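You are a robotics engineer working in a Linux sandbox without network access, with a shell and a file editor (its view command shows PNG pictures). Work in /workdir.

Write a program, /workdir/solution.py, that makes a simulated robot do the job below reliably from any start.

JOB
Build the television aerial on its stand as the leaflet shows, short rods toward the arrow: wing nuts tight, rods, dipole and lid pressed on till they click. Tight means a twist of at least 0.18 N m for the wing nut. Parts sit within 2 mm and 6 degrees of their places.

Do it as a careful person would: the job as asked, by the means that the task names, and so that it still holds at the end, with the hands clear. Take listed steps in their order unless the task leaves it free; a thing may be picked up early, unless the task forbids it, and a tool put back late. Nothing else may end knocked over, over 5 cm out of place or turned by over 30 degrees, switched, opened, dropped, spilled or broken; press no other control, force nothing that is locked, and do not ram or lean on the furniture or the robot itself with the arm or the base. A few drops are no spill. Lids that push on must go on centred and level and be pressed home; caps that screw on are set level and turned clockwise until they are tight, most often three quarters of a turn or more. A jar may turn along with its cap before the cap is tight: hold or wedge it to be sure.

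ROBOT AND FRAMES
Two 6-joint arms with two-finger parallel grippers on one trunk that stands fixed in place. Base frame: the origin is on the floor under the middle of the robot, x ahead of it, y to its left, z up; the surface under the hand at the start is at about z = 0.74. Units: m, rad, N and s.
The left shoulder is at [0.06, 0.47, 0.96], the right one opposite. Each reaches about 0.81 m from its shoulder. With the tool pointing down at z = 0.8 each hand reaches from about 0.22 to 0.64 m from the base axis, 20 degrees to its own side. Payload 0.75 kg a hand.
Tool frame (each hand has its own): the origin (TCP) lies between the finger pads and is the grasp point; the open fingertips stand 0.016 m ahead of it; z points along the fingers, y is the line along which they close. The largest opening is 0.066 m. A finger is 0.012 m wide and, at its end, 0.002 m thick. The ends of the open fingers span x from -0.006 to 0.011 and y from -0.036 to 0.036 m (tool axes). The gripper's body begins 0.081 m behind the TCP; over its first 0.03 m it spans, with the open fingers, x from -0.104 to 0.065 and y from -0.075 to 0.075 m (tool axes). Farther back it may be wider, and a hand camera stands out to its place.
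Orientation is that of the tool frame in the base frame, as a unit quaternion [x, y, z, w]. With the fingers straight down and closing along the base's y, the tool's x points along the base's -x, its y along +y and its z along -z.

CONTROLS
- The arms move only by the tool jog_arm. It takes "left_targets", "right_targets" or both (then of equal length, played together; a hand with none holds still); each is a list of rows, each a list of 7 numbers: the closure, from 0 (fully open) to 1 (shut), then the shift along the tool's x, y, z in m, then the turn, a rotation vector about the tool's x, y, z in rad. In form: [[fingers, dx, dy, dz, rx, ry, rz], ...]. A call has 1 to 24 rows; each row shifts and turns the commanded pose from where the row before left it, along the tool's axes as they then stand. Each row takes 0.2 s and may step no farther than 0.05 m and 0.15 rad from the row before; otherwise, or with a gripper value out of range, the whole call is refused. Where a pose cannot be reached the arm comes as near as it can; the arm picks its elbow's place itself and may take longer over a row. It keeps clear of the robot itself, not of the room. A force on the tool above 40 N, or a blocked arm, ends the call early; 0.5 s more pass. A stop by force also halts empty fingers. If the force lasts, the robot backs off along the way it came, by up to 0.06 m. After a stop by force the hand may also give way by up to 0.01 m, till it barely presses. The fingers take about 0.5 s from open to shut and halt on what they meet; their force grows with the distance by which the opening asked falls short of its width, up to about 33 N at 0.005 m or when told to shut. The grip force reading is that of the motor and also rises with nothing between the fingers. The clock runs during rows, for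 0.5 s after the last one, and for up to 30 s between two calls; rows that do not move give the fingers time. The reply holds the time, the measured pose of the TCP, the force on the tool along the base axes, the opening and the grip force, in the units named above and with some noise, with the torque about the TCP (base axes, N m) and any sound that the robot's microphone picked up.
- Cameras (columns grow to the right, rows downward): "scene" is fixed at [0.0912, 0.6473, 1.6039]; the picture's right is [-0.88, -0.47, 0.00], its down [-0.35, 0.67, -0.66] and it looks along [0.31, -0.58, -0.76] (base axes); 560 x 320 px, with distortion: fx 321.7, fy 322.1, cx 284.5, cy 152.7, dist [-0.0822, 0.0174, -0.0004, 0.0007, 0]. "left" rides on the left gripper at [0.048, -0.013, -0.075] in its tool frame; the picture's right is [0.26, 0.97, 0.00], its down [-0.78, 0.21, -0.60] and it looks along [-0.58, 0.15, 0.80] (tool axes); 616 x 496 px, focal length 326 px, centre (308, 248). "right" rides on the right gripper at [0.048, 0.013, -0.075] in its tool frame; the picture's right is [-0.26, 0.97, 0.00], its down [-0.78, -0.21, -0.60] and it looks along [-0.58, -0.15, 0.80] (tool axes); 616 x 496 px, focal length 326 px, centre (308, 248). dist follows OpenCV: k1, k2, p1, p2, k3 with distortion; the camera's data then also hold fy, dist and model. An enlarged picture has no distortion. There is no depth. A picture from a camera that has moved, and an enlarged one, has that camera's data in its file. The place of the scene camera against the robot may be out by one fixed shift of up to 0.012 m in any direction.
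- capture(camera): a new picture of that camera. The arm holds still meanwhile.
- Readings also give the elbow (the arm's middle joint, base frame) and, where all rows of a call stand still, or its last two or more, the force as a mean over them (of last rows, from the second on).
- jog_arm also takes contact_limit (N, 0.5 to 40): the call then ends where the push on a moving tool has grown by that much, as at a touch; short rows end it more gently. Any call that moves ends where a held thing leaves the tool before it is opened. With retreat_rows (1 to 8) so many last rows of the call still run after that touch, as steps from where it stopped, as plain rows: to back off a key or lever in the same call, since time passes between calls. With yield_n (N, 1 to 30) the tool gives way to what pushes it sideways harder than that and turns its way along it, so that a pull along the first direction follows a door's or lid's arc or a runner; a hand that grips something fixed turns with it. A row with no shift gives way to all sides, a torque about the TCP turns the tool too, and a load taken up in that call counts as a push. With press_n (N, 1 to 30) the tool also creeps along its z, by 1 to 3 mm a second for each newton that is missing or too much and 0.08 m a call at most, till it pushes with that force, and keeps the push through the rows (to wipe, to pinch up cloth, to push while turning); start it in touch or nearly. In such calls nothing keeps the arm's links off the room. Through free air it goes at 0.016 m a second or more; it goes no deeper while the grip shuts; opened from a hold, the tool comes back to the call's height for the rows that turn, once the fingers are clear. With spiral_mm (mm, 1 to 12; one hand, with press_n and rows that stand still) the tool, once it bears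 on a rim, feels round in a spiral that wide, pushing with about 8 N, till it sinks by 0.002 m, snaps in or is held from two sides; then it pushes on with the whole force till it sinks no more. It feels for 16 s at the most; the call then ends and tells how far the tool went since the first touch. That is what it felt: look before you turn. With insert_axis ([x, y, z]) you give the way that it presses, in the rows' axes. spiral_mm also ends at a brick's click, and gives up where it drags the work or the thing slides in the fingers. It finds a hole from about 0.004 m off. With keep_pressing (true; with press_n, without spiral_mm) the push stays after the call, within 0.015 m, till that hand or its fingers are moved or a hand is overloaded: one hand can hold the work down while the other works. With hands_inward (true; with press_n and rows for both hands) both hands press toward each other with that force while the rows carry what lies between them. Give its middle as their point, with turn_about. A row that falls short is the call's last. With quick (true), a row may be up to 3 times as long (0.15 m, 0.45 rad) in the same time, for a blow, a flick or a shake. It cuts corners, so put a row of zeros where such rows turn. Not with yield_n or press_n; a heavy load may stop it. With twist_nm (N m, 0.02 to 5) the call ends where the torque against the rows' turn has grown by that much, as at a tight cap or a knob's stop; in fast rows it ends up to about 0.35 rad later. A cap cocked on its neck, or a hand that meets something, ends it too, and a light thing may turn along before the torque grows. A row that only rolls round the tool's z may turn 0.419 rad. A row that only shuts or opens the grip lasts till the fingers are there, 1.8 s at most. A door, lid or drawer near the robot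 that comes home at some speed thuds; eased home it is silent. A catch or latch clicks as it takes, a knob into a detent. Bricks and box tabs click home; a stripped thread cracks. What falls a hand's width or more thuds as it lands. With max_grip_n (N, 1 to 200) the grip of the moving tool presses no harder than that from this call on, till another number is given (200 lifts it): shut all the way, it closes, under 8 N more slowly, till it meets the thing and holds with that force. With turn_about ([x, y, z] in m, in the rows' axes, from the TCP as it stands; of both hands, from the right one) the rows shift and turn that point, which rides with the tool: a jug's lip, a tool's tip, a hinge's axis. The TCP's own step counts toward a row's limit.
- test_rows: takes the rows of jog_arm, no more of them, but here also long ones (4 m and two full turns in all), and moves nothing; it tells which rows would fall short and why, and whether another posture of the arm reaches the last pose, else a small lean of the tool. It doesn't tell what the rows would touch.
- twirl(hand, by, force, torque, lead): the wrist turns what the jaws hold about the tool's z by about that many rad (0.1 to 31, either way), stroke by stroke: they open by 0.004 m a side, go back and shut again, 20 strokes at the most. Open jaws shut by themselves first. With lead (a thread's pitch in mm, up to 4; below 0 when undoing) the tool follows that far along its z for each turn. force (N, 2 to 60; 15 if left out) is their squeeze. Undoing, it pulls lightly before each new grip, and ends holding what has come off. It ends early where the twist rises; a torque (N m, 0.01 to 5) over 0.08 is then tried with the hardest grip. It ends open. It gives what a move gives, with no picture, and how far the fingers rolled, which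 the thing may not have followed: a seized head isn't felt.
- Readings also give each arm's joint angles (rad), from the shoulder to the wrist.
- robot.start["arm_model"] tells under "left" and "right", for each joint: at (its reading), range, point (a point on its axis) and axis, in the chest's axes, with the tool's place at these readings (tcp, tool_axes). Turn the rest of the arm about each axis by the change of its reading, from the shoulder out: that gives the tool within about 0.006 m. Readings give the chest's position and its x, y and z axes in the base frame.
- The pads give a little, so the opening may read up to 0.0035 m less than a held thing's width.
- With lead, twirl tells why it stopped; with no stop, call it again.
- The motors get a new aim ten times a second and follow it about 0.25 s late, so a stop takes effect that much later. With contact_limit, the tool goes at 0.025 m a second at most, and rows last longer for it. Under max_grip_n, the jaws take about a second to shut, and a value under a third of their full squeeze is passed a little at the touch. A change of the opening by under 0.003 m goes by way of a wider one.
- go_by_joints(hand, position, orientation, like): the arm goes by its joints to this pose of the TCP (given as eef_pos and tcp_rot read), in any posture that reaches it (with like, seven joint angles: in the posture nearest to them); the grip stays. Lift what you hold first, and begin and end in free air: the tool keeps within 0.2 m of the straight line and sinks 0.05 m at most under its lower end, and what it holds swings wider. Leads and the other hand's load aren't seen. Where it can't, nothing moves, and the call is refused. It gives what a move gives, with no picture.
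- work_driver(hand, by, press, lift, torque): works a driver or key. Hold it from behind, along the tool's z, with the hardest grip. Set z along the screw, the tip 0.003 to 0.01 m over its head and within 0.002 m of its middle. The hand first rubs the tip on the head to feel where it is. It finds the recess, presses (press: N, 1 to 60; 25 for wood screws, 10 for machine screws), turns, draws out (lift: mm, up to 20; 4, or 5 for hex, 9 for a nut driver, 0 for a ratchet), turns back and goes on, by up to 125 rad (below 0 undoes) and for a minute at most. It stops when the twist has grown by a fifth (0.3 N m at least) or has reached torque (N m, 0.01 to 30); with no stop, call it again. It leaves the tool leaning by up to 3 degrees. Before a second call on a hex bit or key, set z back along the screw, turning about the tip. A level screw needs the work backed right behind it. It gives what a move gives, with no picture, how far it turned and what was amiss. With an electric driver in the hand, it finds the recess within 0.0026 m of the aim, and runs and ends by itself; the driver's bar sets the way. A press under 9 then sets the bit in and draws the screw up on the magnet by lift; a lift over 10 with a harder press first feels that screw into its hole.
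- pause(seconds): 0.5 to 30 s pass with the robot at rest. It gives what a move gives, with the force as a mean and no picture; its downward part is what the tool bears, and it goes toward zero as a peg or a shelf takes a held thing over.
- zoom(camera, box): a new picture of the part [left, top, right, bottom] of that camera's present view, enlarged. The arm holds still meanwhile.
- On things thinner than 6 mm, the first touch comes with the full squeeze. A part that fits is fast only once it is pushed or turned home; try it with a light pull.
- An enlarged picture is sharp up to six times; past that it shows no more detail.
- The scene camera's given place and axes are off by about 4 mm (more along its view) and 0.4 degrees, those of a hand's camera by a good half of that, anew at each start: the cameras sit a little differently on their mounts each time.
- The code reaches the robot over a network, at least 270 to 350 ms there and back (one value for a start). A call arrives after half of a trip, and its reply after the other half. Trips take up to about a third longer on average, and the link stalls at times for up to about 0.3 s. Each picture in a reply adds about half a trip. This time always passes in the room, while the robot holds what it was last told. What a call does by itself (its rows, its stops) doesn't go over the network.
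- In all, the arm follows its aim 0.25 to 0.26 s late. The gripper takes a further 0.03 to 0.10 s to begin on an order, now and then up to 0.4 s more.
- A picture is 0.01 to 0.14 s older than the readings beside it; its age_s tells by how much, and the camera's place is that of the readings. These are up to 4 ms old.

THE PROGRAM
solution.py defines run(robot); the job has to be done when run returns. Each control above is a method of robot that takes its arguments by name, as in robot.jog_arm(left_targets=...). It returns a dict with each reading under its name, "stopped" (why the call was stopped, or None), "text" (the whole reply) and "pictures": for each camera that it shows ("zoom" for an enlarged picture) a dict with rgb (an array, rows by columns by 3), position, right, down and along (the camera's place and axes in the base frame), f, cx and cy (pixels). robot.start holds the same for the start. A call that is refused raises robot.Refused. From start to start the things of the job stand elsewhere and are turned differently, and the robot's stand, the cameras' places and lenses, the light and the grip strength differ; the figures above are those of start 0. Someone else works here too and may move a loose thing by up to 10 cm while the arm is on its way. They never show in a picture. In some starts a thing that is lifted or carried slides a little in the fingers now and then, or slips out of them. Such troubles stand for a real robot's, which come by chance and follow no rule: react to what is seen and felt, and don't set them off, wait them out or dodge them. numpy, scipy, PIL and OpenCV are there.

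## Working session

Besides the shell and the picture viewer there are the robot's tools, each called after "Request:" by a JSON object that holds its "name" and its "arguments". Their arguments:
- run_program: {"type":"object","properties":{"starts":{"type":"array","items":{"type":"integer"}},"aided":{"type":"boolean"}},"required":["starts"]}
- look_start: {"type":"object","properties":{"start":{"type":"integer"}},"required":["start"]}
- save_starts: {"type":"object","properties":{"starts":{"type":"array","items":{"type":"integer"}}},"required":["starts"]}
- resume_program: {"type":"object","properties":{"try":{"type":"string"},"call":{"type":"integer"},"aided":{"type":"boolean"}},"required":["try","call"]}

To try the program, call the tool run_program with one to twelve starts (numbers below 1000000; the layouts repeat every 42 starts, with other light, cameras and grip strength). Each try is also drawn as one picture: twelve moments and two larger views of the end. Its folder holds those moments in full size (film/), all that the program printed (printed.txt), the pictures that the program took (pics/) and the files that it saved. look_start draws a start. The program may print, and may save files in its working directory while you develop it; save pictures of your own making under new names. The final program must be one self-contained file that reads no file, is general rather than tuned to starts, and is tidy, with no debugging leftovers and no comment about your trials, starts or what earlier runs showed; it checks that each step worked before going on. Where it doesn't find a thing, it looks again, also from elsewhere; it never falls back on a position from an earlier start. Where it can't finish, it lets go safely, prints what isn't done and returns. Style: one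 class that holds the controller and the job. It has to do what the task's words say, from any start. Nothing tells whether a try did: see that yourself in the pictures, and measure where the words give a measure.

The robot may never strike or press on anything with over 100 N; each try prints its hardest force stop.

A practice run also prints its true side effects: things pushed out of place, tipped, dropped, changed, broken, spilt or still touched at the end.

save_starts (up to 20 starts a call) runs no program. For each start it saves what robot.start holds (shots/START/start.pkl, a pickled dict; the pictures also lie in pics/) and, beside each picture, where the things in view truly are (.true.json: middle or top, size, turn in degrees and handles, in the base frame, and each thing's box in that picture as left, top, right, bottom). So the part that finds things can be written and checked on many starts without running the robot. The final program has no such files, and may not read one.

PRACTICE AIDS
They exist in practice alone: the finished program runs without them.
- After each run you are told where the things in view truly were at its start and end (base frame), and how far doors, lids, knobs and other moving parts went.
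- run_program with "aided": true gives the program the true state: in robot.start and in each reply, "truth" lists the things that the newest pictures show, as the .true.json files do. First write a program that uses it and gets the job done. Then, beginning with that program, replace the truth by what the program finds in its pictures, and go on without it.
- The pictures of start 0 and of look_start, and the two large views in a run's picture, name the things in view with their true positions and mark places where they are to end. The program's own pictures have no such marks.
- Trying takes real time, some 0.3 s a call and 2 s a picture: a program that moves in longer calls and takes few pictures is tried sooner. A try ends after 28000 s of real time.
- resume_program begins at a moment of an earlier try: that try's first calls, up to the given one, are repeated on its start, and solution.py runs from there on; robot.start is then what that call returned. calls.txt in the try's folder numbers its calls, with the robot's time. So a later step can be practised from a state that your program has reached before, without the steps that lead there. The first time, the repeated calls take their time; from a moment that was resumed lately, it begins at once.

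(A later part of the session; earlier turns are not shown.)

```bash
cd /workdir; cat src/h_seek.py; cat src/e_spot.py
```

```text
    # ---- finding the parts
    def keep(self, view, number, close=False):
        """Gives a view a frame of its own, so that it stays of use when the hand has moved on."""
        self.add(f'view {number}', view.camera, np.eye(4), np.full(6, 1e-6))
        view.camera, view.close = f'view {number}', close
        self.attach(view.camera, None)
        return view

    def enter(self, name, kind, T):
        """Enters a part that lies about at T."""
        self.add(name, None, T, np.ones(6), kind=kind)
        self.P[self.nodes[name].at, self.nodes[name].at] = lying_doubt(kind, T, 30)

    def forget(self, name):
        self.lost_at = self.pose(name)[:3, 3]
        self.attach(name, None)
        self.nodes[name].kind = None

    def ground(self, name):
        """Takes in that a part lies flat, if its foot is clearly on the mat or clearly beside it."""
        kind, T = self.nodes[name].kind, self.pose(name)
        rest = max(RESTS[kind], key=lambda U: U[2, :3] @ T[2, :3])
        flat = frame(turn(np.cross(T[:3, :3] @ rest[2, :3], UP)) @ T[:3, :3], T[:3, 3])
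        corners = move(inv(self.pose('mat')) @ flat, SHAPES[kind].corners)
        beyond = (np.abs(corners[corners[:, 2] < corners[:, 2].min() + 0.003, :2]) - MAT_SIZE / 2).max(1)
        if rest[2, :3] @ T[2, :3] > 0.95 and (beyond.max() < -0.006 or beyond.min() > 0.006):
            height = (MAT if beyond.max() < 0 else TABLE) - lowest(SHAPES[kind], flat)
            if abs(height) < 0.005:
                D, J = self.relative(name, None)
                A = adjoint(inv(frame(D[:3, :3])))
                H = A.T @ np.diag(1 / spread(1e3, 1e3, 0.6, 0.4, 0.4, 1e3) ** 2) @ A
                self.update(J, H, H @ offset(D, lifted(flat, height)))

    def shown(self, view, points):
        """The share of some points (base frame) that lie in the free area of a view."""
        uv = np.rint(project(view, move(inv(self.pose(view.camera)), points))).astype(int)
        uv = uv[((uv >= 0) & (uv < view.size)).all(1)]
        return view.free[uv[:, 1], uv[:, 0]].sum() / len(points)

    def weigh(self, views, kind, T, seen_in):
        """How far all the views bear out that a part lies at T, as it was seen in one of them."""
        (first, K), option = self.chain(seen_in.camera), Rec(kind=kind, T=T, evidence=0.0, seen_in=seen_in, views=[], close=False)
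        for view in views:
            shown = self.shown(view, move(T, CLOUDS[kind]))
            if shown > 0.3:
                camera, J = self.chain(view.camera)
                C = inv(camera) @ T
                J = adjoint(inv(first) @ T) @ K - adjoint(C) @ J
                found = search(view, TELLING[kind], C, J @ self.P @ J.T + np.diag(spread(2, 2, 3, 3, 3, 2) ** 2), view.blockers, 2)
                value = found.score * likeness(view, kind, found.C) - 0.004 * found.odd if found else 0
                value *= 1 if tilt(T) < 0.5 else 0.9 if tilt(T) < 2 else 0.8
                option.evidence += shown * (value - 0.22) * (2 if view.close else 1)
                option.close |= view.close
                option.views += [view] * (value > 0.25 and view is not seen_in)
        return option

    def spots(self, views, kinds, only=None):
        """Where the views show something like the mark of a missing part of those kinds, first where they agree best."""
        kind = next(filter(self.missing, kinds), None)
        if kind is None:
            return []
        for view in views:
            view.blockers = self.blockers(view)
            view.free = ~silhouette(view, view.blockers, 4)
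        found = [patches(view, self.pose(view.camera), kind, view.free) for view in views]
        for spot in itertools.chain(*found):
            values = [max((other.value for other in others if norm(other.place - spot.place) < 0.02), default=0)
                      for view, others in zip(views, found) if self.shown(view, spot.place[None])]
            spot.kinds, spot.rank = kinds, spot.value + (kind != 'boom') * 3 * sum(values) / (len(values) + 1)
        wanted = [spot for spot in itertools.chain(*found) if only is None or any(spot.view is view for view in only)]
        return sorted(wanted, key=lambda spot: -spot.rank)

    def missing(self, kind):
        names = [kind] if MARKS[kind].count == 1 else [f'{kind} {k + 1}' for k in range(MARKS[kind].count)]
        return [name for name in names if name not in self.nodes or not self.nodes[name].kind]

    def accept(self, option):
        """Enters a part that was found, unless another thing is in its place or it turns out to float or to be sunk."""
        kind, name = option.kind, self.missing(option.kind)[0]
        if distance(SHAPES[kind], move(inv(option.T), self.obstacles(self.layout()))) < -0.002:
            return False
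        self.enter(name, kind, option.T)
        for view in [option.seen_in] + option.views:
            self.locate(view, name, tries=0 if view is option.seen_in else 3)
        log('accepted', name, round(option.evidence, 2), brief(self.pose(name)), len(option.views), 'low', round(lowest(SHAPES[kind], self.pose(name)) * 1e3))  # dev
        if not option.close and not TABLE - 0.007 < lowest(SHAPES[kind], self.pose(name)) < MAT + 0.007:
            self.nodes[name].kind = None
            return False
        self.ground(name)
        return True

    def explain(self, views, spot, kinds):
        """The part of those kinds, and its pose, that accounts best for a spot, and whether that is beyond doubt; or None."""
        view, camera, options = spot.view, self.pose(spot.view.camera), []
        for kind in filter(self.missing, kinds):
            poses = matches(view, camera, kind, guesses(spot, camera, kind, view.free), view.blockers)
            options += [self.weigh(views, kind, T, view) for T in poses]
        log('  spot', (spot.place[:2] * 1e3).round(), view.camera, round(spot.rank, 2), [f'{o.kind} {o.evidence:.2f} t{tilt(o.T) / DEG:.0f}' for o in options])  # dev
        if not options:
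            return None
        best, *rivals = sorted(options, key=lambda option: -option.evidence)
        plain = tilt(best.T) < 0.5 and all(rival.evidence < (0.65 if best.kind == 'boom' else 0.8) * best.evidence for rival in rivals)
        best.sure = best.evidence > (0.55 if best.kind == 'boom' else 0.3) and (plain or best.close)
        return best

    def recognise(self, views, patience, only=None):
        """Enters those of the missing parts that the views show clearly, or only those that catch the eye in some of them.

        Returns the spots that are left to explain, the most promising first."""
        left = []
        for kinds in FAMILIES:
            tried, failures, spots = [], 0, self.spots(views, kinds, only)
            while spots and failures < patience:
                spot = spots.pop(0)
                if sum(norm(other.place - spot.place) < 0.02 for other in tried) < 2:
                    best = self.explain(views, spot, kinds)
                    tried.append(spot)
                    if best and best.sure and self.accept(best):
                        spots = self.spots(views, kinds, only)
                    else:
                        failures += 1
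                        spot.rank += 4 * max(best.evidence, 0) if best else 0
                        left.append(spot)
            left += spots
        return sorted(left, key=lambda spot: -spot.rank)

    def lacking(self):
        return [name for kind in MARKS for name in self.missing(kind)]

    def look_down(self, views, point, reach, hands=None):
        """Adds to the views one of a point from about that far, from a side that it has not been seen from."""
        cameras = [self.pose(view.camera) for view in views]
        avoid = [T[:3, 2] for T in cameras if norm(T[:3, 3] + reach * T[:3, 2] - point) < 0.09]
        for hand in hands or HANDS[::1 if point[1] > 0 else -1]:
            if not self.load(hand):
                self.park(OTHER[hand])
                lookout = self.lookout(hand, point, reach, avoid)
                if lookout:
                    self.travel(hand, lookout.q, OPENING)
                    views.append(self.keep(self.picture(hand), len(views), reach < 0.26))
                    return

    def survey(self, views):
        for hand in HANDS:
            for x, y in SURVEY:
                self.look_down(views, np.array([x, y * SIDE[hand], MAT]), 0.34, [hand])

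    def examine(self, views, spots, count):
        """Takes a close look at the most promising of the spots, until nothing is missing."""
        seen = []
        for spot in spots:
            if len(seen) < count and any(map(self.missing, spot.kinds)) and all(norm(spot.place - place) > 0.05 for place in seen):
                seen.append(spot.place)
                before = len(views)
                for _ in range(2):
                    self.look_down(views, spot.place, 0.2)
                self.recognise(views, 3, views[before:])

    def seek(self, kind=None):
        """Looks for the missing parts: near the place where one was lost, and if that yields none of the kind that is needed,
        all over the table and once more from other sides."""
        views, place, self.lost_at = [], self.lost_at, None
        if place is not None:
            for _ in range(2):
                self.look_down(views, np.append(place[:2], MAT), 0.3)
            self.examine(views, self.recognise(views, 6), 2)
        for _ in range(2):
            if self.lacking() and not (kind and self.loose(kind)):
                self.survey(views)
                if not self.layout():
                    self.find_mat(views)
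                self.dump_views(views)  # dev
                self.examine(views, self.recognise(views, 10), 8)
        if kind and not self.loose(kind):
            raise RuntimeError(f'no {kind} is to be found')

    def find_stand(self):
        """Looks for the stand after it has been pushed out of its place."""
        views, self.shifted = [], False
        self.loosen('stand', spread(25, 25, 0.1, 0.03, 0.03, 6))
        for _ in range(2):
            self.look_down(views, self.pose('stand')[:3, 3], 0.33)
        for view, name in itertools.product(views, ['stand'] + self.mounted[:1]):
            self.locate(view, name, tries=10)

    def find_mat(self, views):
        """Finds the mat as the rectangle of its size that holds the most blue, and lines the views up on its outline."""
        grid = np.stack(np.meshgrid(np.arange(0, 1, 0.005), np.arange(-0.8, 0.9, 0.005), [MAT], indexing='ij'), -1)[:, :, 0]
        votes, counts = np.zeros((2, *grid.shape[:2]), np.float32)
        for view in views:
            uv, free = project(view, move(inv(self.pose(view.camera)), grid)).astype(np.float32), ~silhouette(view, view.fingers, 4)
            votes += cv2.remap((2 * colour_map(view, 'blue') - 1) * free, uv, None, cv2.INTER_NEAREST)
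            counts += cv2.remap(free.astype(np.float32), uv, None, cv2.INTER_NEAREST)
        score = cv2.blur(votes / (counts + 0.1), tuple(int(v) for v in np.rint(MAT_SIZE[::-1] / 0.005)), borderType=cv2.BORDER_CONSTANT)
        self.add('mat', None, shift(*grid[np.unravel_index(score.argmax(), score.shape)]), spread(25, 25, 0.3, 0.03, 0.03, 0.5))
        for view in views:
            C, J = self.relative('mat', view.camera)
            cover, plain = J @ self.P @ J.T + np.diag(MAT_NOISE ** 2), mat_view(view, C)
            found = plain and search(plain, MAT_SHAPE, C, cover, view.fingers)
            if found and found.score > 0.4 and found.odd < 30:
                self.absorb(J, cover, found, MAT_NOISE)
            log('mat', view.camera, found and (round(found.score, 2), round(found.odd)))  # dev


# ---------------------------------------------------------------- telling the parts in a picture
def rest_poses(kind):
    """The ways in which a part can lie on a level surface (z = 0), upright first."""
    poses = [grounded(kind, np.eye(3))]
    for R in {'stand': (), 'boom': (), 'dipole': (rx(3.1),)}.get(kind, (rx(1.5), rx(-1.5), ry(1.5), ry(-1.5), ry(0.8), ry(-0.8), rx(3.1))):
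        T = resting(kind, R)
        twins = [T[2, :3]] + [T[2, :3] * [-1, -1, 1]] * (kind != 'bracket')
        if T[2] @ np.append(np.array(MIDDLES[kind]) * MM, 1) < 0.03 and all(U[2, :3] @ up < 0.98 for U in poses for up in twins):
            poses.append(T)
    return poses


def mark(colour, size, count=1, point=None):
    """How a part catches the eye: by a patch of that colour and size (mm), at its middle or at a point."""
    return Rec(colour=colour, size=size * MM, count=count, point=point)


MARKS = {'stand': mark('white', 30, point=(122, 0, 8.5)), 'dipole': mark('white', 45), 'lid': mark('orange', 45), 'clamp': mark('yellow', 30),
         'boom': mark('long', 15), 'balun': mark('green', 30), **{colour: mark(colour, 17, 2) for colour in ('red', 'yellow', 'green')},
         'bracket': mark('black', 35), 'reflector': mark('black', 17, 3), 'nut': mark('busy', 18, 3)}
FAMILIES = [('lid',), ('dipole', 'stand'), ('red',), ('yellow', 'clamp'), ('green', 'balun'), ('reflector', 'bracket'), ('boom',), ('nut',)]
SURVEY = ((0.4, 0.05), (0.57, 0.1), (0.38, 0.28), (0.58, 0.32), (0.4, 0.52), (0.6, 0.52))
TELLING = {**SHAPES, 'boom': assemble(boom_shape(0.05))}
BOOM_TWINS = [(0, 0), (55, 0), (-55, 0), (0, np.pi), (26, np.pi), (55, np.pi), (-55, np.pi)]
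RESTS = {kind: rest_poses(kind) for kind in MARKS}
HUES = {'red': (-20, 11), 'orange': (11, 33), 'yellow': (31, 68), 'green': (80, 165), 'blue': (192, 232)}


def colour_map(view, colour):
    """From 0 to 1, how far each pixel is of a colour, or busy with corners."""
    if colour not in view.maps:
        hue, saturation, value = cv2.split(cv2.cvtColor(view.rgb.astype(np.float32) / 255, cv2.COLOR_RGB2HSV))
        if colour == 'busy':
            level = np.sqrt(np.maximum(cv2.cornerMinEigenVal(cv2.GaussianBlur(value, (0, 0), 0.7), 7), 0)) / 0.05
        elif colour == 'silver':
            level = cv2.dilate(np.minimum((value - 0.35) / 0.15, (0.4 - saturation) / 0.1), np.ones((3, 3), np.uint8))
        elif colour == 'white':
            level = np.minimum((value - 0.45) / 0.35, (0.4 - saturation) / 0.15)
        elif colour == 'black':
            level = np.minimum((0.66 - value) / 0.18, np.where(np.abs(hue - 212) < 25, (0.3 - saturation) / 0.1, (0.16 - saturation * value) / 0.06))
        else:
            low, high = HUES[colour]
            level = np.minimum((saturation - 0.2) / 0.15, (value - 0.1) / 0.1) * ((hue - low) % 360 < high - low)
        view.maps[colour] = level.clip(0, 1).astype(np.float32)
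    return view.maps[colour]


def silhouette(view, bodies, grow=2):
    """Which pixels some shapes cover."""
    mask = np.zeros(view.rgb.shape[:2], np.uint8)
    for shape, C in bodies:
        for solid in shape.solids:
            corners = move(C, solid.corners)
            if corners[:, 2].max() > 0.01:
                corners[:, 2] = np.maximum(corners[:, 2], 0.01)
                cv2.fillConvexPoly(mask, cv2.convexHull(np.rint(project(view, corners)).astype(np.int32)), 1)
    return cv2.dilate(mask, np.ones((2 * grow + 1,) * 2, np.uint8)) > 0


def on_plane(view, camera, uv, height):
    """Where the rays through pixels meet a level plane."""
    rays = np.c_[(np.reshape(uv, (-1, 2)) - view.c) / view.f, np.ones(np.size(uv) // 2)] @ camera[:3, :3].T
    return camera[:3, 3] + rays * (height - camera[2, 3]) / np.minimum(rays[:, 2:], -0.05)


def mat_view(view, C):
    """A view that shows only the mat, which lies about at C, in white; or None."""
    blue = (colour_map(view, 'blue') > 0.5) & ~silhouette(view, view.fingers)
    rows, columns = np.nonzero(cv2.morphologyEx(blue.astype(np.uint8), cv2.MORPH_OPEN, np.ones((3, 3), np.uint8)))
    uv = np.c_[columns, rows]
    uv = uv[(np.abs(on_plane(view, inv(C), uv, 0)[:, :2]) < MAT_SIZE / 2 + 0.05).all(1)]
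    if len(uv) < 3000:
        return None
    image = cv2.fillConvexPoly(np.zeros(view.rgb.shape, np.uint8), cv2.convexHull(uv.astype(np.int32)), (255, 255, 255))
    return Rec(**{**vars(view), 'rgb': image, 'slopes': {}, 'maps': {}})


def within_reach(points):
    return (points[:, 0] > 0.2) & (np.min([np.linalg.norm(points[:, :2] - SHOULDER[hand][:2], axis=1) for hand in HANDS], 0) < 0.8)


def patches(view, camera, kind, free):
    """The clearest patches like a part's mark in the free area of a picture: strength, place in the picture and on the table."""
    mark = MARKS[kind]
    if mark.colour == 'long':
        lines = cv2.createLineSegmentDetector().detect(cv2.cvtColor(view.rgb, cv2.COLOR_RGB2GRAY))[0]
        lines = np.zeros((0, 2, 2)) if lines is None else lines.reshape(-1, 2, 2).clip(0, view.size - 1)
        found = [(norm(b - a) / 300, (a + b) / 2) for a, b in lines if free[tuple(((a + b) / 2).astype(int)[::-1])]]
    else:
        sigma, level = 0.3 * mark.size * view.f / (camera[2, 3] - MAT), colour_map(view, mark.colour)
        around = cv2.blur(level * np.maximum(free, np.float32(0.3)), (int(8 * sigma) | 1,) * 2)
        found = peaks(cv2.GaussianBlur(level * free, (0, 0), sigma) - around, 60)
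    spots = [Rec(value=value, view=view, uv=uv, place=on_plane(view, camera, uv, MAT + 0.015)[0]) for value, uv in found if value > 0.15]
    return [spot for k, spot in enumerate(spots)
            if within_reach(spot.place[None])[0] and all(norm(spot.place - other.place) > 0.015 for other in spots[:k])]


def bearings(view, camera, uv, radius, free):
    """The three directions on the table in which most edges run around a pixel."""
    (x0, y0), (x1, y1) = np.maximum(uv - radius, 0).astype(int), (uv + radius + 1).astype(int)
    gx, gy = [g[y0:y1, x0:x1].sum(2) * free[y0:y1, x0:x1] for g in slopes(view, 1.5)]
    sizes = np.hypot(gx, gy)
    votes = np.bincount((np.arctan2(gx, -gy) / DEG % 180).astype(int).ravel() % 180, (sizes / (sizes + 30)).ravel() ** 2, 180)
    votes = np.convolve(np.tile(votes, 3), [1, 2, 3, 4, 3, 2, 1], 'same')[170:370].astype(np.float32)
    angles = [(k - 9.5) * DEG for _, (k, _) in peaks(cv2.dilate(votes[None], np.ones((1, 1))), 12) if 10 <= k < 190][:3]
    ways = [np.diff(on_plane(view, camera, [uv, uv + [np.cos(a), np.sin(a)]], MAT), axis=0)[0] for a in angles]
    return [math.atan2(y, x) for x, y, _ in ways]


def guesses(spot, camera, kind, free):
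    """The poses worth trying for a part at a spot."""
    mark, view = MARKS[kind], spot.view
    yaws = bearings(view, camera, spot.uv, (0.012 if kind == 'boom' else 0.055) * view.f / (camera[2, 3] - MAT), free)
    yaws = np.arange(6) * np.pi / 12 if kind == 'nut' else yaws[:1 if kind == 'boom' else 3]
    poses = []
    for rest in RESTS[kind]:
        point = move(rest, np.array(mark.point or MIDDLES[kind]) * MM)
        place = on_plane(view, camera, spot.uv, MAT + point[2])[0]
        quarters = (0, 2) if kind == 'boom' else (0, 1) if tilt(rest) < 0.1 and kind not in ('stand', 'bracket') else range(4)
        poses += [frame(rz(yaw + k * np.pi / 2), place) @ shift(x) @ shift(*-point) @ rest
                  for yaw in yaws for k in quarters for x in (np.arange(-0.28, 0.29, 0.025) if kind == 'boom' else (0,))]
    return poses


def likeness(view, kind, C):
    """From 0 to 1, how well the colours of a picture agree with a part at C."""
    colour, solids = MARKS[kind].colour, SHAPES[kind].solids
    area = lambda chosen, grow=0: silhouette(view, [(Rec(solids=chosen), C)], grow) & view.free
    body, tubes = (solids[:3], solids[3:]) if kind in ROD_LENGTHS else (solids, [])
    inside, around = area(body), area(body, 8) & ~area(body, 3)
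    if inside.sum() < 10 or around.sum() < 10:
        return 0.5
    if colour in ('white', 'long', 'busy'):
        agreement = [2 - 2.2 * sum(colour_map(view, hue)[inside].mean() for hue in HUES)]
    else:
        level, glare = colour_map(view, colour), (view.rgb[inside].min(1) > 215).mean() * (kind == 'clamp')
        agreement = [(3 if kind == 'balun' else 2.2) * (level[inside].mean() + glare - level[around].mean())]
    agreement += [2.5 * colour_map(view, 'silver')[mask].mean() - 0.3 for mask in (area([tube]) for tube in tubes) if mask.sum() > 30]
    return float(np.clip(min(agreement), 0, 1))


def lying_doubt(kind, T, sideways):
    """The covariance of a part that lies about at T, give or take some mm sideways. A small foot may lean on the mat's edge."""
    A, leaning = adjoint(frame(T[:3, :3])), 9 if kind in SMALL or kind in ROD_LENGTHS else 3
    return A @ np.diag(spread(sideways, sideways, 5, leaning, leaning, 5) ** 2) @ A.T


def matches(view, camera, kind, poses, blockers):
    """The poses (base frame) of the best upright and the best other fit of a part near any of the given ones;
    for the boom, also those in which its row of holes looks alike."""
    eye, shape, ranked = inv(camera), TELLING[kind], []
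    point, shrink = np.array(MARKS[kind].point or MIDDLES[kind]) * MM, 2 if kind in ('nut', 'boom') else 3
    cells = int(np.ceil((0.008 + 0.35 * MARKS[kind].size) * view.f / (camera[2, 3] - MAT) / shrink))
    for T in poses:
        for value, cell in peaks(slide(view, shape, eye @ T, cells, shrink), 1):
            middle = move(T, point)
            moved = on_plane(view, camera, project(view, move(eye, middle)) + (cell - cells) * shrink, middle[2])[0] - middle
            ranked.append((value, shift(*moved) @ T))
    ranked = [T for _, T in sorted(ranked, key=lambda item: -item[0])]
    best = []
    for starts in ([T for T in ranked if tilt(T) < 0.1], [T for T in ranked if tilt(T) >= 0.1]):
        fits = []
        for T in starts[:4]:
            found = fit(view, shape, eye @ T, eye @ T, lying_doubt(kind, T, 8), 7, overlapping(view, shape, eye @ T, blockers))
            if found and found.score > 0.2:
                fits.append((found.score * likeness(view, kind, found.C) - 0.004 * found.odd, camera @ found.C))
        best += sorted(fits, key=lambda item: -item[0])[:1]
    poses = [T for value, T in best if value > max(0.18, 0.85 * best[0][0])]
    return [T @ frame(rz(a), (x * MM, 0, 0)) for T in poses for x, a in (BOOM_TWINS if kind == 'boom' else [(0, 0)])]
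```

View /workdir/runs/034_start3/film.png

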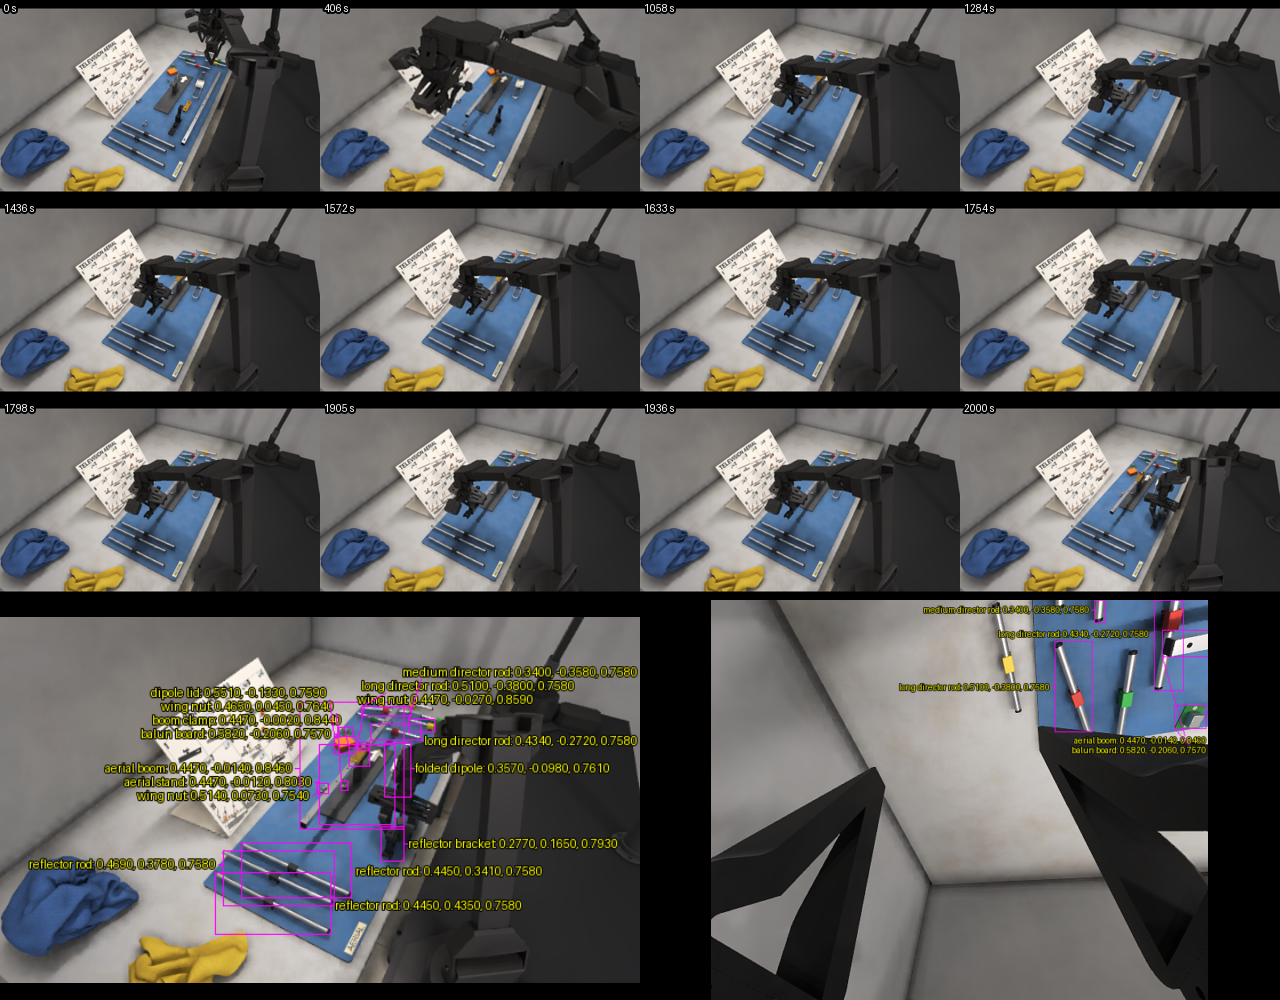

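```bash
cd /workdir; paste <(head -484 runs/033_start3/calls.txt) <(head -484 runs/034_start3/calls.txt) | awk 'NR%25==0 || NR<5'; ls runs/034_start3/film; ls runs/033_start3/film; sed -n 1,3p runs/034_start3/trace.txt | cut -c1-200; grep -n "right_targets" runs/033_start3/trace.txt | tail -3 | cut -c1-220
```

```text
1 5.0 s jog_arm	1 5.0 s jog_arm
2 7.9 s jog_arm	2 7.9 s jog_arm
3 8.2 s capture	3 8.1 s capture
4 11.3 s jog_arm	4 11.1 s jog_arm
25 63.6 s capture	25 62.1 s capture
50 166.3 s jog_arm	50 163.7 s jog_arm
75 227.2 s jog_arm	75 223.6 s jog_arm
100 268.4 s jog_arm	100 264.8 s jog_arm
125 295.7 s jog_arm	125 291.8 s jog_arm
150 333.5 s jog_arm	150 329.4 s jog_arm
175 367.3 s jog_arm	175 363.1 s jog_arm
200 419.8 s jog_arm	200 415.7 s jog_arm
225 490.9 s jog_arm	225 488.3 s jog_arm
250 537.9 s jog_arm	250 537.0 s jog_arm
275 589.8 s jog_arm	275 587.9 s jog_arm
300 630.9 s jog_arm	300 628.5 s jog_arm
325 688.0 s jog_arm	325 685.7 s jog_arm
350 765.2 s jog_arm	350 763.6 s jog_arm
375 806.5 s capture	375 804.6 s capture
400 832.9 s jog_arm	400 831.0 s jog_arm
425 859.1 s jog_arm	425 857.3 s jog_arm
450 896.6 s jog_arm	450 894.2 s jog_arm
475 977.1 s jog_arm	475 975.2 s jog_arm
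00_0s.png
01_406s.png
02_1058s.png
03_1284s.png
04_1436s.png
05_1572s.png
06_1633s.png
07_1754s.png
08_1798s.png
09_1905s.png
10_1936s.png
11_2000s.png
00_0s.png
01_57s.png
02_145s.png
03_235s.png
04_309s.png
05_392s.png
06_527s.png
07_688s.png
08_806s.png
09_844s.png
10_881s.png
11_1002s.png
483 jog_arm {'left_targets': 24, 'quick': True} 988.3 [0.4652, 0.0354, 0.971] [0.852, 0.969, 0.0, 0.307, -0.096, 1.733, -1.861] [-3.9, 4.8, -1.3] [-0.14, -0.08, -0.03] 0.0659
484 jog_arm {'right_targets': 24, 'quick': True} 995.6 [0.3744, -0.3968, 1.123] [0.22, -0.159, 0.0, 1.541, 0.016, 1.676, 0.541] [0.1, 0.4, 2.9] [-0.01, 0.13, 0.0] 0.0657
485 jog_arm {'right_targets': 5, 'quick': True} 997.5 [0.388, -0.4973, 1.1115] [-0.073, -0.136, 0.0, 1.555, -0.016, 1.651, 0.028] [-0.1, 0.3, 2.7] [0.05, 0.15, 0.02] 0.0657
321:321 jog_arm {'right_targets': 3, 'quick': True} 675.2 [0.3987, -0.1011, 0.873] [0.688, 0.735, 0.0, 1.126, 0.358, 1.485, 0.859] [-6.3, -5.1, 0.4] [-0.02, -0.06, 0.02] 0.0653
323:323 jog_arm {'right_targets': 14, 'quick': True} 679.5 [0.4035, -0.1363, 0.868] [0.508, 0.506, 0.0, 1.669, 0.813, 1.03, 0.813] [5.9, 3.5, -2.0] [-0.05, 0.09, 0.09] 0.0653
325:325 jog_arm {'right_targets': 21, 'quick': True} 688.0 [0.3942, -0.5027, 1.1117] [-0.127, -0.145, 0.0, 1.567, 0.049, 1.6, -0.024] [0.7, 0.8, -3.0] [-0.03, -0.14, -0.02] 0.0653
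```

```bash
cd /workdir; cat src/a_base.py; cat src/d_vision.py
```

```text
"""Builds the television aerial on its stand, in the order of the leaflet.

The parts are found in the hand cameras' pictures by fitting their edges. One Kalman filter keeps the poses of all
parts together with the errors of both arms, so that each picture also tells where the hand truly is.
"""
import itertools
import math
from types import SimpleNamespace as Rec

import cv2
import numpy as np
from scipy.spatial import cKDTree
from scipy.spatial.transform import Rotation

# ---------------------------------------------------------------- frames
MM, DEG = 1e-3, np.pi / 180
UP = np.array([0.0, 0.0, 1.0])
DOWN = np.diag([-1.0, 1.0, -1.0])


def rx(a):
    c, s = math.cos(a), math.sin(a)
    return np.array([[1, 0, 0], [0, c, -s], [0, s, c]])


def ry(a):
    c, s = math.cos(a), math.sin(a)
    return np.array([[c, 0, s], [0, 1, 0], [-s, 0, c]])


def rz(a):
    c, s = math.cos(a), math.sin(a)
    return np.array([[c, -s, 0], [s, c, 0], [0, 0, 1]])


def turn(vector):
    return cv2.Rodrigues(np.array(vector, float))[0]


def rotvec(R):
    v = np.array([R[2, 1] - R[1, 2], R[0, 2] - R[2, 0], R[1, 0] - R[0, 1]]) / 2
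    s, c = math.sqrt(v @ v), (R[0, 0] + R[1, 1] + R[2, 2] - 1) / 2
    if c < -0.9:
        return Rotation.from_matrix(R).as_rotvec()
    return v * (math.atan2(s, c) / s) if s > 1e-12 else v


def frame(R=None, p=(0, 0, 0)):
    T = np.eye(4)
    if R is not None:
        T[:3, :3] = R
    T[:3, 3] = p
    return T


def shift(x=0.0, y=0.0, z=0.0):
    return frame(None, (x, y, z))


def inv(T):
    return frame(T[:3, :3].T, -T[:3, :3].T @ T[:3, 3])


def norm(v):
    return float(np.linalg.norm(v))


def unit(v):
    return np.asarray(v, float) / norm(v)


def move(T, points):
    return points @ T[:3, :3].T + T[:3, 3]


def nudge(T, x):
    """T after a shift x[:3] and a turn x[3:] in its own axes."""
    return T @ frame(turn(x[3:]), x[:3])


def offset(T, U):
    """The nudge that takes T to U."""
    D = inv(T) @ U
    return np.concatenate([D[:3, 3], rotvec(D[:3, :3])])


def adjoint(T):
    """Carries a nudge of a frame over to the frame that lies at T in it."""
    R, (x, y, z) = T[:3, :3].T, T[:3, 3]
    A = np.zeros((6, 6))
    A[:3, :3] = A[3:, 3:] = R
    A[:3, 3:] = R @ np.array([[0, z, -y], [-z, 0, x], [y, -x, 0]])
    return A


def spread(*values):
    """Six standard deviations from mm and degrees."""
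    return np.array(values, float) * [MM, MM, MM, DEG, DEG, DEG]


def heading(T):
    return math.atan2(T[1, 0] - T[0, 1], T[0, 0] + T[1, 1])


def tilt(T):
    return math.acos(min(1.0, max(-1.0, T[2, 2])))


def wrap(angle, period=2 * np.pi):
    return (angle + period / 2) % period - period / 2


def tool_axes(yaw, pitch=0.0, roll=0.0):
    """Fingers down and closing along y, then leaned about that line (pitch), across it (roll) and turned."""
    return rz(yaw) @ rx(roll) @ ry(-pitch) @ DOWN


def lifted(T, height):
    return shift(z=height) @ T


def backed(T, distance):
    return T @ shift(z=-distance)


def turned(T, vector, point):
    """T turned about a point, both in the base frame."""
    R = turn(vector)
    return frame(R, point - R @ point) @ T


# ---------------------------------------------------------------- the arms
HANDS = ('left', 'right')
OTHER = {'left': 'right', 'right': 'left'}
SIDE = {'left': 1.0, 'right': -1.0}
SHOULDER = {hand: np.array([0.06, 0.47 * side, 0.96]) for hand, side in SIDE.items()}
LOWEST = np.array([-3.0, -1.75, 0.40, -3.0, 0.25, -2.98])
HIGHEST = np.array([3.0, 1.22, 3.0, 3.0, 2.14, 2.98])
LINKS = ((0, 0, 0), (0, 0, 0), (0.0595, 0, 0.3), (0, 0, 0.2), (0, 0, 0.1), (0, 0, 0.1998))
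MASSES = (0.0, 0.8, 0.35, 0.4, 0.1, 0.6)
MASS_PLACES = np.array([(0, 0, 0), (0.02, 0, 0.2), (0, 0, 0.1), (0, 0, 0.05), (0, 0, 0.05), (0, 0, -0.075)])
OPENING = 0.066
PAD = np.array([3.5, 0, 12]) * MM


def links(hand, q):
    """The frame of each link in the base frame, the tool's last, and the joints' axes."""
    T, frames, axes = frame(None, SHOULDER[hand]), [], []
    for i, link in enumerate(LINKS):
        rolls = i in (0, 3, 5)
        T = T @ frame(rz(-SIDE[hand] * q[i]) if rolls else ry(q[i]), link)
        frames.append(T)
        axes.append(-SIDE[hand] * T[:3, 2] if rolls else T[:3, 1])
    return np.array(frames), np.array(axes)


def forward(hand, q):
    return links(hand, q)[0][-1]


def jacobian(hand, q):
    """The tool's nudge for a turn of each joint."""
    frames, axes = links(hand, q)
    R = frames[-1, :3, :3]
    return np.hstack([np.cross(axes, frames[-1, :3, 3] - frames[:, :3, 3]) @ R, axes @ R]).T


def gravity_load(hand, q):
    frames, axes = links(hand, q)
    places = np.einsum('kij,kj->ki', frames[:, :3, :3], MASS_PLACES) + frames[:, :3, 3]
    moments = [(np.array(MASSES[i:]) @ (places[i:] - frames[i, :3, 3])) for i in range(6)]
    return (np.cross(moments, -9.8 * UP) * axes).sum(1)


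def within_range(q, margin):
    return (q >= LOWEST + margin).all() and (q <= HIGHEST - margin).all()


def inverse(hand, T, margin=0.0):
    """Joint angles with the elbow up for a tool pose, or None."""
    x, y, z = T[:3, 3] - 0.1998 * T[:3, 2] - SHOULDER[hand]
    upper, bend = math.hypot(0.0595, 0.3), math.atan2(0.0595, 0.3)
    cosine = (x * x + y * y + z * z - upper ** 2 - 0.09) / (0.6 * upper)
    if abs(cosine) > 1:
        return None
    waist, elbow = math.atan2(y, x), math.acos(cosine)
    shoulder = math.atan2(math.hypot(x, y), z) - math.atan2(0.3 * math.sin(elbow), upper + 0.3 * cosine) - bend
    M, s = (rz(waist) @ ry(shoulder + elbow + bend)).T @ T[:3, :3], -SIDE[hand]
    q = np.array([s * waist, shoulder, elbow + bend, s * math.atan2(M[1, 2], M[0, 2]), tilt(M), s * math.atan2(M[2, 1], -M[2, 0])])
    return q if within_range(q, margin) else None


def read_pose(reply, hand):
    return frame(Rotation.from_quat(reply[hand + '_tcp_rot']).as_matrix(), reply[hand + '_eef_pos'])


def joints_at(hand, q, T):
    """The joint angles near q that give the tool pose T."""
    for _ in range(2):
        q = q + np.linalg.lstsq(jacobian(hand, q), offset(forward(hand, q), T), rcond=1e-3)[0]
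    return q


def read_joints(reply, hand):
    """Joint angles from the coarse joint readings, made finer by the tool's pose."""
    q = np.delete(np.array(reply[hand + '_joint angles'], float), 2)
    weight = 1 / np.array([1e-4, 1e-4, 1e-4, 8e-4, 8e-4, 8e-4])
    J = jacobian(hand, q) * weight[:, None]
    return q + np.linalg.solve(J.T @ J + np.eye(6) / 8e-4 ** 2, J.T @ (weight * offset(forward(hand, q), read_pose(reply, hand))))


def camera_pose(picture):
    u, _, v = np.linalg.svd(np.array([picture['right'], picture['down'], picture['along']], float).T)
    return frame(u @ v, picture['position'])


# ---------------------------------------------------------------- pictures (poses are in the camera's frame)
def make_view(picture):
    return Rec(rgb=picture['rgb'], f=picture['f'], c=np.array([picture['cx'], picture['cy']]) - 0.5,
               size=np.array(picture['rgb'].shape[1::-1]), slopes={}, maps={})


def project(view, p):
    return view.c + view.f * p[..., :2] / np.maximum(p[..., 2:], 1e-3)


def slopes(view, blur):
    if blur not in view.slopes:
        image = cv2.GaussianBlur((view.rgb.astype(np.float32) / 255) ** 0.7 * 255, (0, 0), blur)
        view.slopes[blur] = [cv2.Sobel(image, cv2.CV_32F, *d, scale=(blur + 0.5) / 8) for d in ((1, 0), (0, 1))]
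    return view.slopes[blur]


def hidden(eye, points, shape):
    """Which points the shape hides from the eye, all in the shape's frame."""
    n, d = shape.planes[..., :3], shape.planes[..., 3]
    room = (d - n @ eye)[..., None].astype(np.float32)
    rate = n.astype(np.float32) @ (points - eye).T.astype(np.float32)
    t = room / np.where(np.abs(rate) < 1e-9, 1e-9, rate)
    enter = np.where(rate < -1e-9, t, 0).max(1)
    leave = np.where(rate >= -1e-9, t, 1).min(1)
    return (enter < np.minimum(leave, 1)).any(0)


def edge_points(E, part, eye):
    """Points at the given parts of the edges E: place, direction, whether it faces the eye, whether it is on the outline."""
    t = E[:, 3:6] - E[:, :3]
    p = E[:, :3] + part[:, None] * t
    t /= np.linalg.norm(t, axis=1)[:, None]
    v = eye - p
    v /= np.linalg.norm(v, axis=1)[:, None]
    f1, f2, mid = (E[:, 6:9] * v).sum(1), (E[:, 9:12] * v).sum(1), E[:, 6:9] + E[:, 9:12]
    smooth = ~E[:, 6:9].any(1)
    rim = smooth | (f1 * f2 < 0)
    side = np.cross(t, v)
    side *= np.where((side * mid).sum(1) < 0, -1, 1)[:, None]
    out = np.where(rim[:, None], side, mid)
    out /= np.linalg.norm(out, axis=1)[:, None] + 1e-12
    return p + E[:, 12:13] * out, t, smooth | (np.maximum(f1, f2) > 0.06), rim


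def samples(view, shape, C, blockers=(), count=300):
    """About count points on those edges of a shape that the view can show."""
    eye, E = inv(C)[:3, 3], shape.edges
    a, b = move(C, E[:, :3]), move(C, E[:, 3:6])
    along = a + np.linspace(0, 1, 25)[:, None, None] * (b - a)
    uv = project(view, along)
    inside = (along[..., 2] > 0.02) & (np.abs(uv - view.size / 2) < view.size / 2 + 20).all(2)
    seen = (np.linalg.norm(np.diff(uv, axis=0), axis=2).clip(0, 200) * (inside[1:] | inside[:-1])).T
    run = np.cumsum((seen * np.maximum(E[:, 13:14], 1)).ravel())
    marks = np.arange(0.5, run[-1], max(run[-1] / (2.2 * count), 1.5))
    k = np.searchsorted(run, marks)
    before = np.r_[0, run][k]
    index, part = k // 24, (k % 24 + (marks - before) / (run[k] - before)) / 24
    p, t, keep, rim = edge_points(E[index], part, eye)
    q = move(C, p)
    keep &= (q[:, 2] > 0.02) & (np.abs(project(view, q) - view.size / 2) < view.size / 2 - 3).all(1)
    keep[keep] = ~hidden(eye, p[keep], shape)
    free = keep.sum()
    for other, U in blockers:
        D = inv(U) @ C
        keep[keep] = ~hidden(move(D, eye), move(D, p[keep]), other)
    sharp = rim | (E[index, 6:9] == E[index, 9:12]).all(1)
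    weight = np.minimum(E[index, 13], 1) * np.where(sharp, 1.0, np.where(E[index, 12] > 0, 0.25, 0.6))
    return Rec(p=p[keep], t=t[keep], w=weight[keep], vague=E[index[keep], 14], share=keep.sum() / max(free, 1))


def overlapping(view, shape, C, bodies):
    """Those of the bodies that lie near a shape in the picture."""
    own = project(view, move(C, shape.corners))
    low, high = np.maximum(own.min(0) - 30, 0), np.minimum(own.max(0) + 30, view.size)
    spans = [project(view, move(U, other.corners)) for other, U in bodies]
    return [body for body, uv in zip(bodies, spans) if (uv.max(0) > low).all() and (uv.min(0) < high).all()]


def image_edges(view, C, s):
    """Pixel places and normals of sampled edges, and how a nudge of the shape moves them along the normals."""
    q, t = move(C, s.p), s.t @ C[:3, :3].T
    d = t[:, :2] - q[:, :2] * (t[:, 2:] / q[:, 2:])
    n = np.c_[-d[:, 1], d[:, 0]] / (np.linalg.norm(d, axis=1)[:, None] + 1e-12)
    g = (np.c_[n, -(n * q[:, :2]).sum(1) / q[:, 2]] * (view.f / q[:, 2:])) @ C[:3, :3]
    return project(view, q), n, np.c_[g, np.cross(s.p, g)]


def crossings(view, uv, n, reach, blur):
    """The strongest picture edges across each point: distance along the normal, and strength from 0 to 1."""
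    step = max(0.7 * blur, 0.6)
    k = np.arange(-np.ceil(reach / step) - 1, np.ceil(reach / step) + 2) * step
    x, y = [(uv[:, i:i + 1] + n[:, i:i + 1] * k).astype(np.float32) for i in (0, 1)]
    gx, gy = [cv2.remap(g, x, y, cv2.INTER_LINEAR, borderValue=0) for g in slopes(view, blur)]
    nx, ny = n[:, 0, None, None], n[:, 1, None, None]
    across, along = np.linalg.norm(gx * nx + gy * ny, axis=2), np.linalg.norm(gy * nx - gx * ny, axis=2)
    left, mid, right = across[:, :-2], across[:, 1:-1], across[:, 2:]
    clean = np.maximum(mid - 1.5 * along[:, 1:-1] - 1.5, 0) * ((mid >= left) & (mid > right))
    place = k[1:-1] + step * 0.5 * (left - right) / np.minimum(left - 2 * mid + right, -1e-6)
    top = np.argsort(-clean, axis=1)[:, :4]
    clean = np.take_along_axis(clean, top, 1)
    return np.take_along_axis(place, top, 1).clip(-2 * reach, 2 * reach), clean / (clean + 7.0)


def fit(view, shape, C, prior, cover, reach, blockers=()):
    """Refines the pose C on the picture's edges, given a prior pose and its covariance."""
    info = np.linalg.inv(cover)
    for width in [w for w in (reach, reach / 2) if w > 3.5] + [3.0]:
        s = samples(view, shape, C, blockers)
        if len(s.p) < 12:
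            return None
        uv, n, J = image_edges(view, C, s)
        D, strength = crossings(view, uv, n, width + 1, 0.8 if width < 6 else 1.5 if width < 16 else 3.0)
        W = s.w * min(1.0, 60 / s.w.sum())
        floor = np.hypot(0.5, s.vague * np.linalg.norm(J[:, :3], axis=1))
        x, away = np.zeros(6), offset(prior, C)
        for sigma in np.geomspace(width / 2, width / 5, 7):
            sigma = np.maximum(sigma, floor)
            like = strength * np.exp(-0.5 * ((D - (J @ x)[:, None]) / sigma[:, None]) ** 2)
            share = like / (like.sum(1, keepdims=True) + 0.15) * (W / sigma ** 2)[:, None]
            H = J.T @ (share.sum(1)[:, None] * J)
            x = np.linalg.solve(H + info, J.T @ (share * D).sum(1) - info @ away)
        C = nudge(C, x)
    away = offset(prior, C)
    return Rec(C=C, H=H, away=away, score=float(like.max(1) @ W / W.sum()), odd=float(away @ info @ away), share=s.share)


def direction_maps(view, shrink):
    """Edge strength in eight directions on a coarser grid."""
    if shrink not in view.maps:
        gx, gy = slopes(view, 0.8 if shrink < 3 else 1.5)
        xx, xy, yy = (gx * gx).sum(2), (gx * gy).sum(2), (gy * gy).sum(2)
        size = np.maximum(np.sqrt(np.hypot(xx - yy, 2 * xy)) - 2.0, 0)
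        size /= size + 8.0
        angle, maps = 0.5 * np.arctan2(2 * xy, xx - yy), []
        for k in range(8):
            m = np.maximum(np.cos(2 * (angle - np.float32(k * np.pi / 8))), 0)
            m = cv2.dilate(size * m * m * m, np.ones((shrink, shrink), np.uint8))
            m = cv2.resize(m, None, fx=1 / shrink, fy=1 / shrink, interpolation=cv2.INTER_AREA)
            maps.append(m - 0.6 * cv2.blur(m, (9, 9)))
        view.maps[shrink] = np.array(maps)
    return view.maps[shrink]


def slide(view, shape, C, cells, shrink, blockers=()):
    """How well the shape's edges match at each shift in the picture, on a grid of shrink pixels."""
    s = samples(view, shape, C, blockers, 110)
    total = np.zeros((2 * cells + 1,) * 2, np.float32)
    if len(s.p) < 6:
        return total
    maps = direction_maps(view, shrink)
    uv, n, _ = image_edges(view, C, s)
    places = np.rint((uv + 0.5) / shrink - 0.5).astype(int)
    turns = np.rint(np.arctan2(n[:, 1], n[:, 0]) * 8 / np.pi).astype(int) % 8
    for (x, y), k, w in zip(places.tolist(), turns.tolist(), s.w.tolist()):
        patch = maps[k, max(y - cells, 0):y + cells + 1, max(x - cells, 0):x + cells + 1]
        top, left = max(cells - y, 0), max(cells - x, 0)
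        total[top:top + patch.shape[0], left:left + patch.shape[1]] += w * patch
    return total / s.w.sum()


def peaks(score, count):
    y, x = np.nonzero((score >= cv2.dilate(score, np.ones((3, 3), np.uint8))) & (score > 0))
    return [(float(score[y[i], x[i]]), np.array([x[i], y[i]])) for i in np.argsort(-score[y, x])[:count]]


def search(view, shape, prior, cover, blockers=(), tries=4):
    """The best fit of a shape anywhere within the covariance of its prior pose, or None."""
    blockers = overlapping(view, shape, prior, blockers)
    s = samples(view, shape, prior, blockers, 110)
    if len(s.p) < 10:
        return None
    J = image_edges(view, prior, s)[2]
    doubt = np.sqrt(np.percentile(((J @ cover) * J).sum(1), 90))
    starts = [prior]
    if doubt > 2.5 and tries:
        middle = s.p.mean(0)
        x, y, z = move(prior, middle)
        G = view.f / z * np.array([[1, 0, -x / z], [0, 1, -y / z]]) @ prior[:3, :3] @ adjoint(shift(*middle))[:3]
        shifts = G @ cover @ G.T + np.eye(2)
        gain = cover @ G.T @ np.linalg.inv(shifts)
        root = np.linalg.cholesky(cover - gain @ G @ cover + 1e-14 * np.eye(6))
        _, sizes, ways = np.linalg.svd(J @ root / np.sqrt(len(J)), full_matrices=False)
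        shrink = 2 if doubt < 6 and sizes[1] < 1.5 else 3 if sizes[1] < 2.5 else 5
        cells = int(np.clip(3.2 * np.sqrt(np.linalg.eigvalsh(shifts)[1]) / shrink, 2, 50))
        grid = np.stack(np.meshgrid(*[np.arange(-cells, cells + 1.0) * shrink] * 2), -1)
        likely = np.exp(-0.02 * ((grid @ np.linalg.inv(shifts)) * grid).sum(2))
        steps, found = min(int(3.5 * sizes[0] / shrink), 9), []
        for amount in np.linspace(-2.5, 2.5, 2 * steps + 1) if steps else [0.0]:
            bend = amount * root @ ways[0]
            score = slide(view, shape, nudge(prior, bend), cells, shrink, blockers) * likely * np.exp(-0.02 * amount ** 2)
            found += [(value, bend + gain @ grid[v, u]) for value, (u, v) in peaks(score.astype(np.float32), 3)]
        starts += [nudge(prior, x) for _, x in sorted(found, key=lambda item: -item[0])[:tries]]
    fits = [fit(view, shape, C, prior, cover, float(np.clip(2.5 * doubt, 4, 9)), blockers) for C in starts]
    return max(filter(None, fits), key=lambda f: f.score - 0.003 * f.odd, default=None)
```

```bash
cd /workdir; rm -f tmp/a.png; python - <<'E'
import cv2,numpy as np
ims=[cv2.imread(f'runs/034_start3/fit/{n:04d}.jpg') for n in (498,500,502,505,517,610)]
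cv2.imwrite('tmp/a.png',np.vstack([np.hstack(ims[:3]),np.hstack(ims[3:])]))
E
grep CHECKPOINT runs/034_start3/log.txt; grep CHECKPOINT runs/033_start3/log.txt
```

```text
[505] CHECKPOINT hover bracket t 1040.2 cpu 14 wall 00:53:02
[634] CHECKPOINT hover bracket t 1206.2 cpu 37 wall 00:57:07
[769] CHECKPOINT hover bracket t 1378.3 cpu 60 wall 01:01:11
[899] CHECKPOINT hover bracket t 1536.2 cpu 76 wall 01:05:02
[1022] CHECKPOINT hover bracket t 1691.8 cpu 96 wall 01:08:55
[1154] CHECKPOINT hover bracket t 1860.4 cpu 118 wall 01:12:36
[34] CHECKPOINT survey t 115.5 cpu 54 wall 00:09:03
[71] CHECKPOINT hover boom t 221.6 cpu 81 wall 00:11:57
[86] CHECKPOINT set boom t 239.1 cpu 81 wall 00:12:27
[89] CHECKPOINT done boom t 240.8 cpu 82 wall 00:12:33
[103] CHECKPOINT hover clamp t 271.4 cpu 89 wall 00:13:10
[141] CHECKPOINT set clamp t 313.4 cpu 92 wall 00:14:25
[144] CHECKPOINT done clamp t 314.7 cpu 92 wall 00:14:31
[158] CHECKPOINT hover nut 2 t 348.5 cpu 100 wall 00:15:27
[180] CHECKPOINT set nut 2 t 373.0 cpu 101 wall 00:16:15
[249] CHECKPOINT done nut 2 t 524.6 cpu 108 wall 00:20:12
[286] CHECKPOINT hover nut 1 t 614.5 cpu 126 wall 00:22:00
[310] CHECKPOINT set nut 1 t 641.9 cpu 127 wall 00:22:46
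[367] CHECKPOINT hover nut 3 t 797.2 cpu 168 wall 00:26:22
[439] CHECKPOINT set nut 3 t 874.7 cpu 173 wall 00:28:36
[482] CHECKPOINT done nut 3 t 983.5 cpu 178 wall 00:31:05
```

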